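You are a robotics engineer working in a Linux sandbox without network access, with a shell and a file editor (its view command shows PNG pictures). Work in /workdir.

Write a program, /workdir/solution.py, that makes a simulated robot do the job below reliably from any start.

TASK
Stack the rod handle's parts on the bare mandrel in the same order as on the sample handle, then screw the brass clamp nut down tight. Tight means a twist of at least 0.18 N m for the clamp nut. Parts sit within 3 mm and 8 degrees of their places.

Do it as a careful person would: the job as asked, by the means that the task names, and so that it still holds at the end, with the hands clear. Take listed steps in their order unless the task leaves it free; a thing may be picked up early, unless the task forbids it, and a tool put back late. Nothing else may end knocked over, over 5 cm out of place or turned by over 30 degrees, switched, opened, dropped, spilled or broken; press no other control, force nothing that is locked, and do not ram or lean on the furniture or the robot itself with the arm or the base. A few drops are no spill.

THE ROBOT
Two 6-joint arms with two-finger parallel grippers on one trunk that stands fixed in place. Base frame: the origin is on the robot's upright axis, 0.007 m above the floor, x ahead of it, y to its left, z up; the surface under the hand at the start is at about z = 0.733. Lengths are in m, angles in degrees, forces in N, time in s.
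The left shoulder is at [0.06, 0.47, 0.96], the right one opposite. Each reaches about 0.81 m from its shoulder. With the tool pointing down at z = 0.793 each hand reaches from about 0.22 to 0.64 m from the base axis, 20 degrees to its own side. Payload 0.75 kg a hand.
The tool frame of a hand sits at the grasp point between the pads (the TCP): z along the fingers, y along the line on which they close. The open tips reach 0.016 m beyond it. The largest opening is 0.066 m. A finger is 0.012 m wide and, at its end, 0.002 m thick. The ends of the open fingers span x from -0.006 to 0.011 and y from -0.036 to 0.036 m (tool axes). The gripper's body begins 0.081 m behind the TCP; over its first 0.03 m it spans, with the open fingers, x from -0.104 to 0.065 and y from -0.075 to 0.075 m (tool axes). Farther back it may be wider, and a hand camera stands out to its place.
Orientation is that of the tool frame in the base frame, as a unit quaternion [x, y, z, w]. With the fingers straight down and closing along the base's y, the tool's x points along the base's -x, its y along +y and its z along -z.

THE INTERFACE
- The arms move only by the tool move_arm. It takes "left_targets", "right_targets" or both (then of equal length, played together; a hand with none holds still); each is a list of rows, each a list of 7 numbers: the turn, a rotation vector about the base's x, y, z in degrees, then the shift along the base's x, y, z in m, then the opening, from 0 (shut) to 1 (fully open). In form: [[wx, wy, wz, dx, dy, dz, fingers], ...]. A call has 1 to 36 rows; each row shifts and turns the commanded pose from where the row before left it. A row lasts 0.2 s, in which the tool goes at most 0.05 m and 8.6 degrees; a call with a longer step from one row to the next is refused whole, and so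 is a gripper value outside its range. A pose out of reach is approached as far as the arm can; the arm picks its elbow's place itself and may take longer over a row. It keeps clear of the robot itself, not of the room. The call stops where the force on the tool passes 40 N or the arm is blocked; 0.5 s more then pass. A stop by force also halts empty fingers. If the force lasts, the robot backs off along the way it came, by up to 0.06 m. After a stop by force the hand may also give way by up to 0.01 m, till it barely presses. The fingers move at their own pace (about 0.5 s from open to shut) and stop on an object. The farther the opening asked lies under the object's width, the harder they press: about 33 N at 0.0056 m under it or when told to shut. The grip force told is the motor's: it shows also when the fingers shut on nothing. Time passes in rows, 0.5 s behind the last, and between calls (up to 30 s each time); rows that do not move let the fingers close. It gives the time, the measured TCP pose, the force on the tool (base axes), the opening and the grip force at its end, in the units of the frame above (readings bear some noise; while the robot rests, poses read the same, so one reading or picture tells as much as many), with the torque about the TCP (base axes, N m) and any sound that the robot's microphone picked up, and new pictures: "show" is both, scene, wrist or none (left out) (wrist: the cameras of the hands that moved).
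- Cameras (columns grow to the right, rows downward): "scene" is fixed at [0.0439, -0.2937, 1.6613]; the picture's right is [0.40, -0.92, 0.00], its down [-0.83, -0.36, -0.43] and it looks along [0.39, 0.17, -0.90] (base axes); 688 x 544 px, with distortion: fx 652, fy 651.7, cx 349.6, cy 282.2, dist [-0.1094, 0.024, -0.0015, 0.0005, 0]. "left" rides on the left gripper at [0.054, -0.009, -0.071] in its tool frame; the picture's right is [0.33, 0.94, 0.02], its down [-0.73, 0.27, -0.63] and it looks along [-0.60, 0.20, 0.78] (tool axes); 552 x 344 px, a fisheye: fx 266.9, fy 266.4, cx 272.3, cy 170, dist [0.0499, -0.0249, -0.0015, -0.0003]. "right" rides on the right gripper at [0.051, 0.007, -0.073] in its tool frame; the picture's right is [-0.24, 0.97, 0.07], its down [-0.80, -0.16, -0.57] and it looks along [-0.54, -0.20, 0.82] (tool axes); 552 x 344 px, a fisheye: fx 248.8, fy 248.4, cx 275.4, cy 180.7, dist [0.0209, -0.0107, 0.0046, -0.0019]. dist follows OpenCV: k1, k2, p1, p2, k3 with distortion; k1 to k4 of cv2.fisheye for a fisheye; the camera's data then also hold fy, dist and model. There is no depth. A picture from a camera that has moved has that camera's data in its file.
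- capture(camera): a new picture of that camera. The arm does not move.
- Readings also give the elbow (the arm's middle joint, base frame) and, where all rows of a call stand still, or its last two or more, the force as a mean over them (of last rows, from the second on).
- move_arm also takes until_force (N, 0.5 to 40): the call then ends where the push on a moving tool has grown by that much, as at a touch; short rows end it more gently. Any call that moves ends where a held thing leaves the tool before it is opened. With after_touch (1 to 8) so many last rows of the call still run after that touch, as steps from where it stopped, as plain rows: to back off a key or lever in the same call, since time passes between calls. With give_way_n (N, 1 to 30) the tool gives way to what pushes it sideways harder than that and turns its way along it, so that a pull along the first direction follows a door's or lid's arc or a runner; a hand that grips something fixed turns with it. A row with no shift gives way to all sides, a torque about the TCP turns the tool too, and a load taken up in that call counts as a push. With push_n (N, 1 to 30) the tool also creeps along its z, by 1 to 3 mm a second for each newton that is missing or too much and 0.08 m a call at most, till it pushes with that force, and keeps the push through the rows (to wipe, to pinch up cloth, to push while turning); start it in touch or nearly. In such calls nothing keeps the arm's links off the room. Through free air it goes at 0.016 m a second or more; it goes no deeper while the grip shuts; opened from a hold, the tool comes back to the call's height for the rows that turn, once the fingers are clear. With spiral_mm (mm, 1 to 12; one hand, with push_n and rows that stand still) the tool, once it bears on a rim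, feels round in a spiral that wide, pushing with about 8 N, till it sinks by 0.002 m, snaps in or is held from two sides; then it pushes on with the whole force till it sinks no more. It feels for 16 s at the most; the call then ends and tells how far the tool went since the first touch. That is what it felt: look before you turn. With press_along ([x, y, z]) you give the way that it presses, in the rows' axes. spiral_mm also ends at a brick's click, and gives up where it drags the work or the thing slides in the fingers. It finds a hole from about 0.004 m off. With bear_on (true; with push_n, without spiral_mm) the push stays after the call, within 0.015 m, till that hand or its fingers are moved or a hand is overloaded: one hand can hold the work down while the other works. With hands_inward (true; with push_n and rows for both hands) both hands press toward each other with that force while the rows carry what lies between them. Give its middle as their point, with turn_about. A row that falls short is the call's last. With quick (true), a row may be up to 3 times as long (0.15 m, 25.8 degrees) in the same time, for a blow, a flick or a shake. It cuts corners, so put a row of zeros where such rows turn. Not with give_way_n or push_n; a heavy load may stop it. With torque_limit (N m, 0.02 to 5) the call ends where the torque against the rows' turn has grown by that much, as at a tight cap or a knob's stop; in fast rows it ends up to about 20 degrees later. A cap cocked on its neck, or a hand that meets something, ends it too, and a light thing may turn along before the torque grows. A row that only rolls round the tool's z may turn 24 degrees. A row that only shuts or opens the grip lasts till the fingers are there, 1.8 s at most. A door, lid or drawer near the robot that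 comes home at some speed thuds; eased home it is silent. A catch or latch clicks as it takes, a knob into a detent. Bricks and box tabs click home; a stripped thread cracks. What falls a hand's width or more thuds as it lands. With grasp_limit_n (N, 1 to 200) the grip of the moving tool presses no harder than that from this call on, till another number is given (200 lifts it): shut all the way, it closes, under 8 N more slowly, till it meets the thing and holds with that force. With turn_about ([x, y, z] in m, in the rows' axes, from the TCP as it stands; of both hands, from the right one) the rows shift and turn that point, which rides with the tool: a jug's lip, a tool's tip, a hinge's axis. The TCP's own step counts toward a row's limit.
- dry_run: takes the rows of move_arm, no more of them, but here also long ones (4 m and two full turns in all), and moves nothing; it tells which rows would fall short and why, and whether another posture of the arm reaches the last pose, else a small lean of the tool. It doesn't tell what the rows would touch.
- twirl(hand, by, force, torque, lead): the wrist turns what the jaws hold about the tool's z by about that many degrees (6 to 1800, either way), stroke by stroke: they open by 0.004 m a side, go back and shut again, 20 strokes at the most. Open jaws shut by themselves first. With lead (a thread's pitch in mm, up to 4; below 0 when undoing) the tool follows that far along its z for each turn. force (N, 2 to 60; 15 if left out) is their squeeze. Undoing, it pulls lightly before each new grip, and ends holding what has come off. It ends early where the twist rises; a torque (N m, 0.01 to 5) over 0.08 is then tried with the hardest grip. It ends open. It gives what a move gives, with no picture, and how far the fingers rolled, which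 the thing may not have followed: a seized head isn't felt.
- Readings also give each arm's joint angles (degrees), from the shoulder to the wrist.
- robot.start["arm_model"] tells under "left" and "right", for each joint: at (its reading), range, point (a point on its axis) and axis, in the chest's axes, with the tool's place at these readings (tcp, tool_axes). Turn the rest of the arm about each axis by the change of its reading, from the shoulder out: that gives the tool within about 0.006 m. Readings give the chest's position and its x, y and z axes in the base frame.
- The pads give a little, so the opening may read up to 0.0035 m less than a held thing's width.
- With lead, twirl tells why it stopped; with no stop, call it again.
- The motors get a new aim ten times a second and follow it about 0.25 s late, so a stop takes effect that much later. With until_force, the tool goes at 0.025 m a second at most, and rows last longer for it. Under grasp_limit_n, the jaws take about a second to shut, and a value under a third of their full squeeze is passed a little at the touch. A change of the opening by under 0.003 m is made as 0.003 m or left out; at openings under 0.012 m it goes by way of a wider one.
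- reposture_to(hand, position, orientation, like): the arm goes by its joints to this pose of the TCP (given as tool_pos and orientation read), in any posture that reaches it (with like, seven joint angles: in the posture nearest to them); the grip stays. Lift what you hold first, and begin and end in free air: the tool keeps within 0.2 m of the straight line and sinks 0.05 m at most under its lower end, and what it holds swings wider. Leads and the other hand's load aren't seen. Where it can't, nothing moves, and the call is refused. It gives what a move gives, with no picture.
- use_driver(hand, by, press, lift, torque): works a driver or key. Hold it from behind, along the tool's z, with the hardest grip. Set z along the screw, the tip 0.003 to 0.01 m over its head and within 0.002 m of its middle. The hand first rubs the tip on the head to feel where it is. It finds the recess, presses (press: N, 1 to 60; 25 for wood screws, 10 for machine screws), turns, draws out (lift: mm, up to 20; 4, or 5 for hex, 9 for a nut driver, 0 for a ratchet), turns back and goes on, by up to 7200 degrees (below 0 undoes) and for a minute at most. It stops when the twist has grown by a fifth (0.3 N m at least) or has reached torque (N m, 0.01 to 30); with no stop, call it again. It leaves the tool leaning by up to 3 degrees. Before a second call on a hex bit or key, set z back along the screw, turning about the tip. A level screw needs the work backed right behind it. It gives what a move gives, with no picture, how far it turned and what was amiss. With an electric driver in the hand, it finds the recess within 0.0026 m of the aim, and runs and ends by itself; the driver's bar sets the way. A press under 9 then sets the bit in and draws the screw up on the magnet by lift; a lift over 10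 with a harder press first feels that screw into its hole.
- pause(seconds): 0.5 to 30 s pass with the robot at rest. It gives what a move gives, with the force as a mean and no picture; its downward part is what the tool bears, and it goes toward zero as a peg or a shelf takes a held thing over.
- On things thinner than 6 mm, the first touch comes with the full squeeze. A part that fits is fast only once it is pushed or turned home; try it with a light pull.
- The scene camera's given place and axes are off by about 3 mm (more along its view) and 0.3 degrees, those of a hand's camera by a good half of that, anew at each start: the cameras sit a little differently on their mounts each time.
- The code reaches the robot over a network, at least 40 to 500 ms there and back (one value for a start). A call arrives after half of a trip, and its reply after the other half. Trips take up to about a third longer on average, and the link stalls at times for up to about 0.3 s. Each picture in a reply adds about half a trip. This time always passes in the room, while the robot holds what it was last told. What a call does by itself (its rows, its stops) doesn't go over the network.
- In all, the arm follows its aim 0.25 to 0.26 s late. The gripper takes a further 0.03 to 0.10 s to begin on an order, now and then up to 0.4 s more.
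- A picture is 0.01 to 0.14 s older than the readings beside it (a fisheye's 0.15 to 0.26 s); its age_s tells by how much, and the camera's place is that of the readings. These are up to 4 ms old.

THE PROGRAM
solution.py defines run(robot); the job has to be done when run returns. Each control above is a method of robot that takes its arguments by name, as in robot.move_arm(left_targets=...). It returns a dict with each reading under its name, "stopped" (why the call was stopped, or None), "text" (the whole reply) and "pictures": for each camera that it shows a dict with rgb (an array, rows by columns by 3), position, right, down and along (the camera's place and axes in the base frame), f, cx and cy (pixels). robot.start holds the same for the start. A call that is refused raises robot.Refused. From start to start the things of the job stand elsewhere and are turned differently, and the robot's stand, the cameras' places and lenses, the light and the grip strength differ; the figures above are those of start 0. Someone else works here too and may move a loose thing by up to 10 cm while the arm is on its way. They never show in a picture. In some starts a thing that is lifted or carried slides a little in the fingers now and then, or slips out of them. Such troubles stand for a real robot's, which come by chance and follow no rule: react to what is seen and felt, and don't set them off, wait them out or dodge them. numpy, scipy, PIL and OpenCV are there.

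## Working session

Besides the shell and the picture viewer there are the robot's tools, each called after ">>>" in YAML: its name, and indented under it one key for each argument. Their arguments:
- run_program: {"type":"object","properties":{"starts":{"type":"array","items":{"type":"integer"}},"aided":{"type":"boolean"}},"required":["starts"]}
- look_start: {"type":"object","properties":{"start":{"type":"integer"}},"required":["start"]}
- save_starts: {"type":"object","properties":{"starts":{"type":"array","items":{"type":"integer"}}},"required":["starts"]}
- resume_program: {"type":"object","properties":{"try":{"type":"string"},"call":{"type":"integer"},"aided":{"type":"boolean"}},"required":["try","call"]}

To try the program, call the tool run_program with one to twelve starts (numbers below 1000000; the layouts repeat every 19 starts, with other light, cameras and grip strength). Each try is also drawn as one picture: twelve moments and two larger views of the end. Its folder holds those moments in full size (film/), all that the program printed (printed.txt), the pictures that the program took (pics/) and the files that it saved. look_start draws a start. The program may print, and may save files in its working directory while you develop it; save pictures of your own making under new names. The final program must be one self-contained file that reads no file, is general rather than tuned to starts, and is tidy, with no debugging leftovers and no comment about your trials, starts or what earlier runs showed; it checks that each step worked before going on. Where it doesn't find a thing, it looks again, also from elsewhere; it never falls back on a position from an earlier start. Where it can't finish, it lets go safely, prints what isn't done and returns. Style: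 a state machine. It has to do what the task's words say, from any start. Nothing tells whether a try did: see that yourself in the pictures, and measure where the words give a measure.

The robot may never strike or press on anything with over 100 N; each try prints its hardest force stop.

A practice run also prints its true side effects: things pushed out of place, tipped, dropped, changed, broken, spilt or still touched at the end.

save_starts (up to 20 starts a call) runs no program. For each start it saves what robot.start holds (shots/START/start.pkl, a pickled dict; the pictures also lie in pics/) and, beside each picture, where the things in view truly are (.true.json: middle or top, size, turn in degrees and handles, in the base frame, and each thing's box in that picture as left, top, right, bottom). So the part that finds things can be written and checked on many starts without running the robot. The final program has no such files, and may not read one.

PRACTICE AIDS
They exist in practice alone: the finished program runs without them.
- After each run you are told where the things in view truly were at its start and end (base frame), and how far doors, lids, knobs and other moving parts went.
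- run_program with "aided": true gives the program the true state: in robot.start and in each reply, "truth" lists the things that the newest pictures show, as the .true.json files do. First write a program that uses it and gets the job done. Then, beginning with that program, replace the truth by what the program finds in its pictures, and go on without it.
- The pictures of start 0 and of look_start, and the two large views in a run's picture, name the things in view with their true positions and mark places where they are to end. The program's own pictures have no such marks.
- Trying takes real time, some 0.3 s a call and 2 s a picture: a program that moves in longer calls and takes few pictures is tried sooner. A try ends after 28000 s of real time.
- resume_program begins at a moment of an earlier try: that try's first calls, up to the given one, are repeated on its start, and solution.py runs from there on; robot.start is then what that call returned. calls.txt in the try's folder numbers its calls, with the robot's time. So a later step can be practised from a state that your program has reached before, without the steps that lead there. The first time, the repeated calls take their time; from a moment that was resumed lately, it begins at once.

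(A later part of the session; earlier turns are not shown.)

View /workdir/v/a.png

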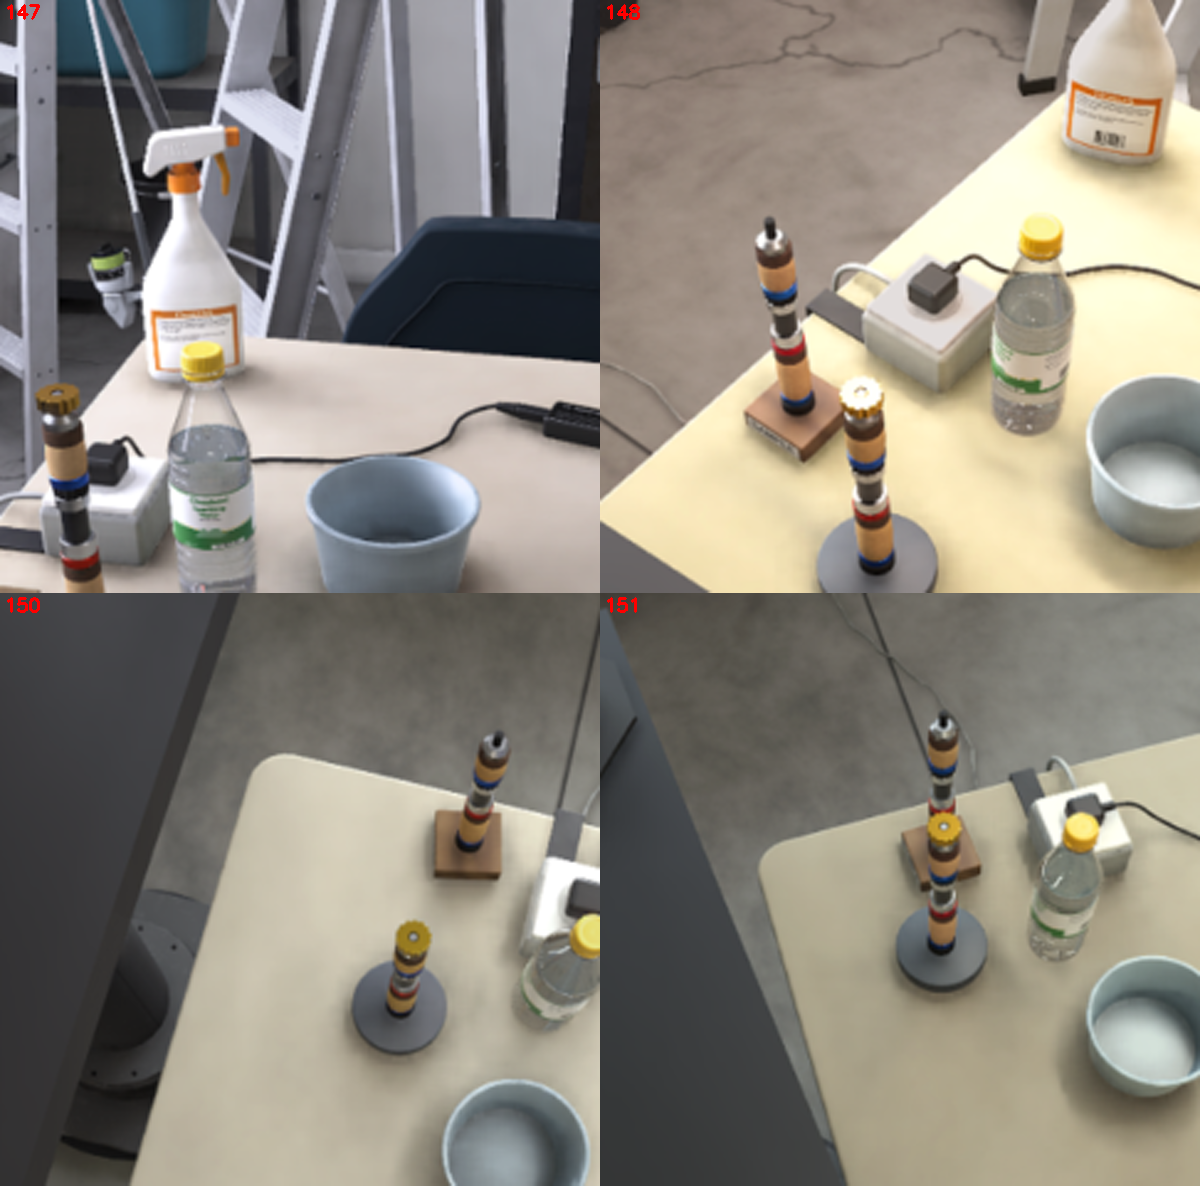

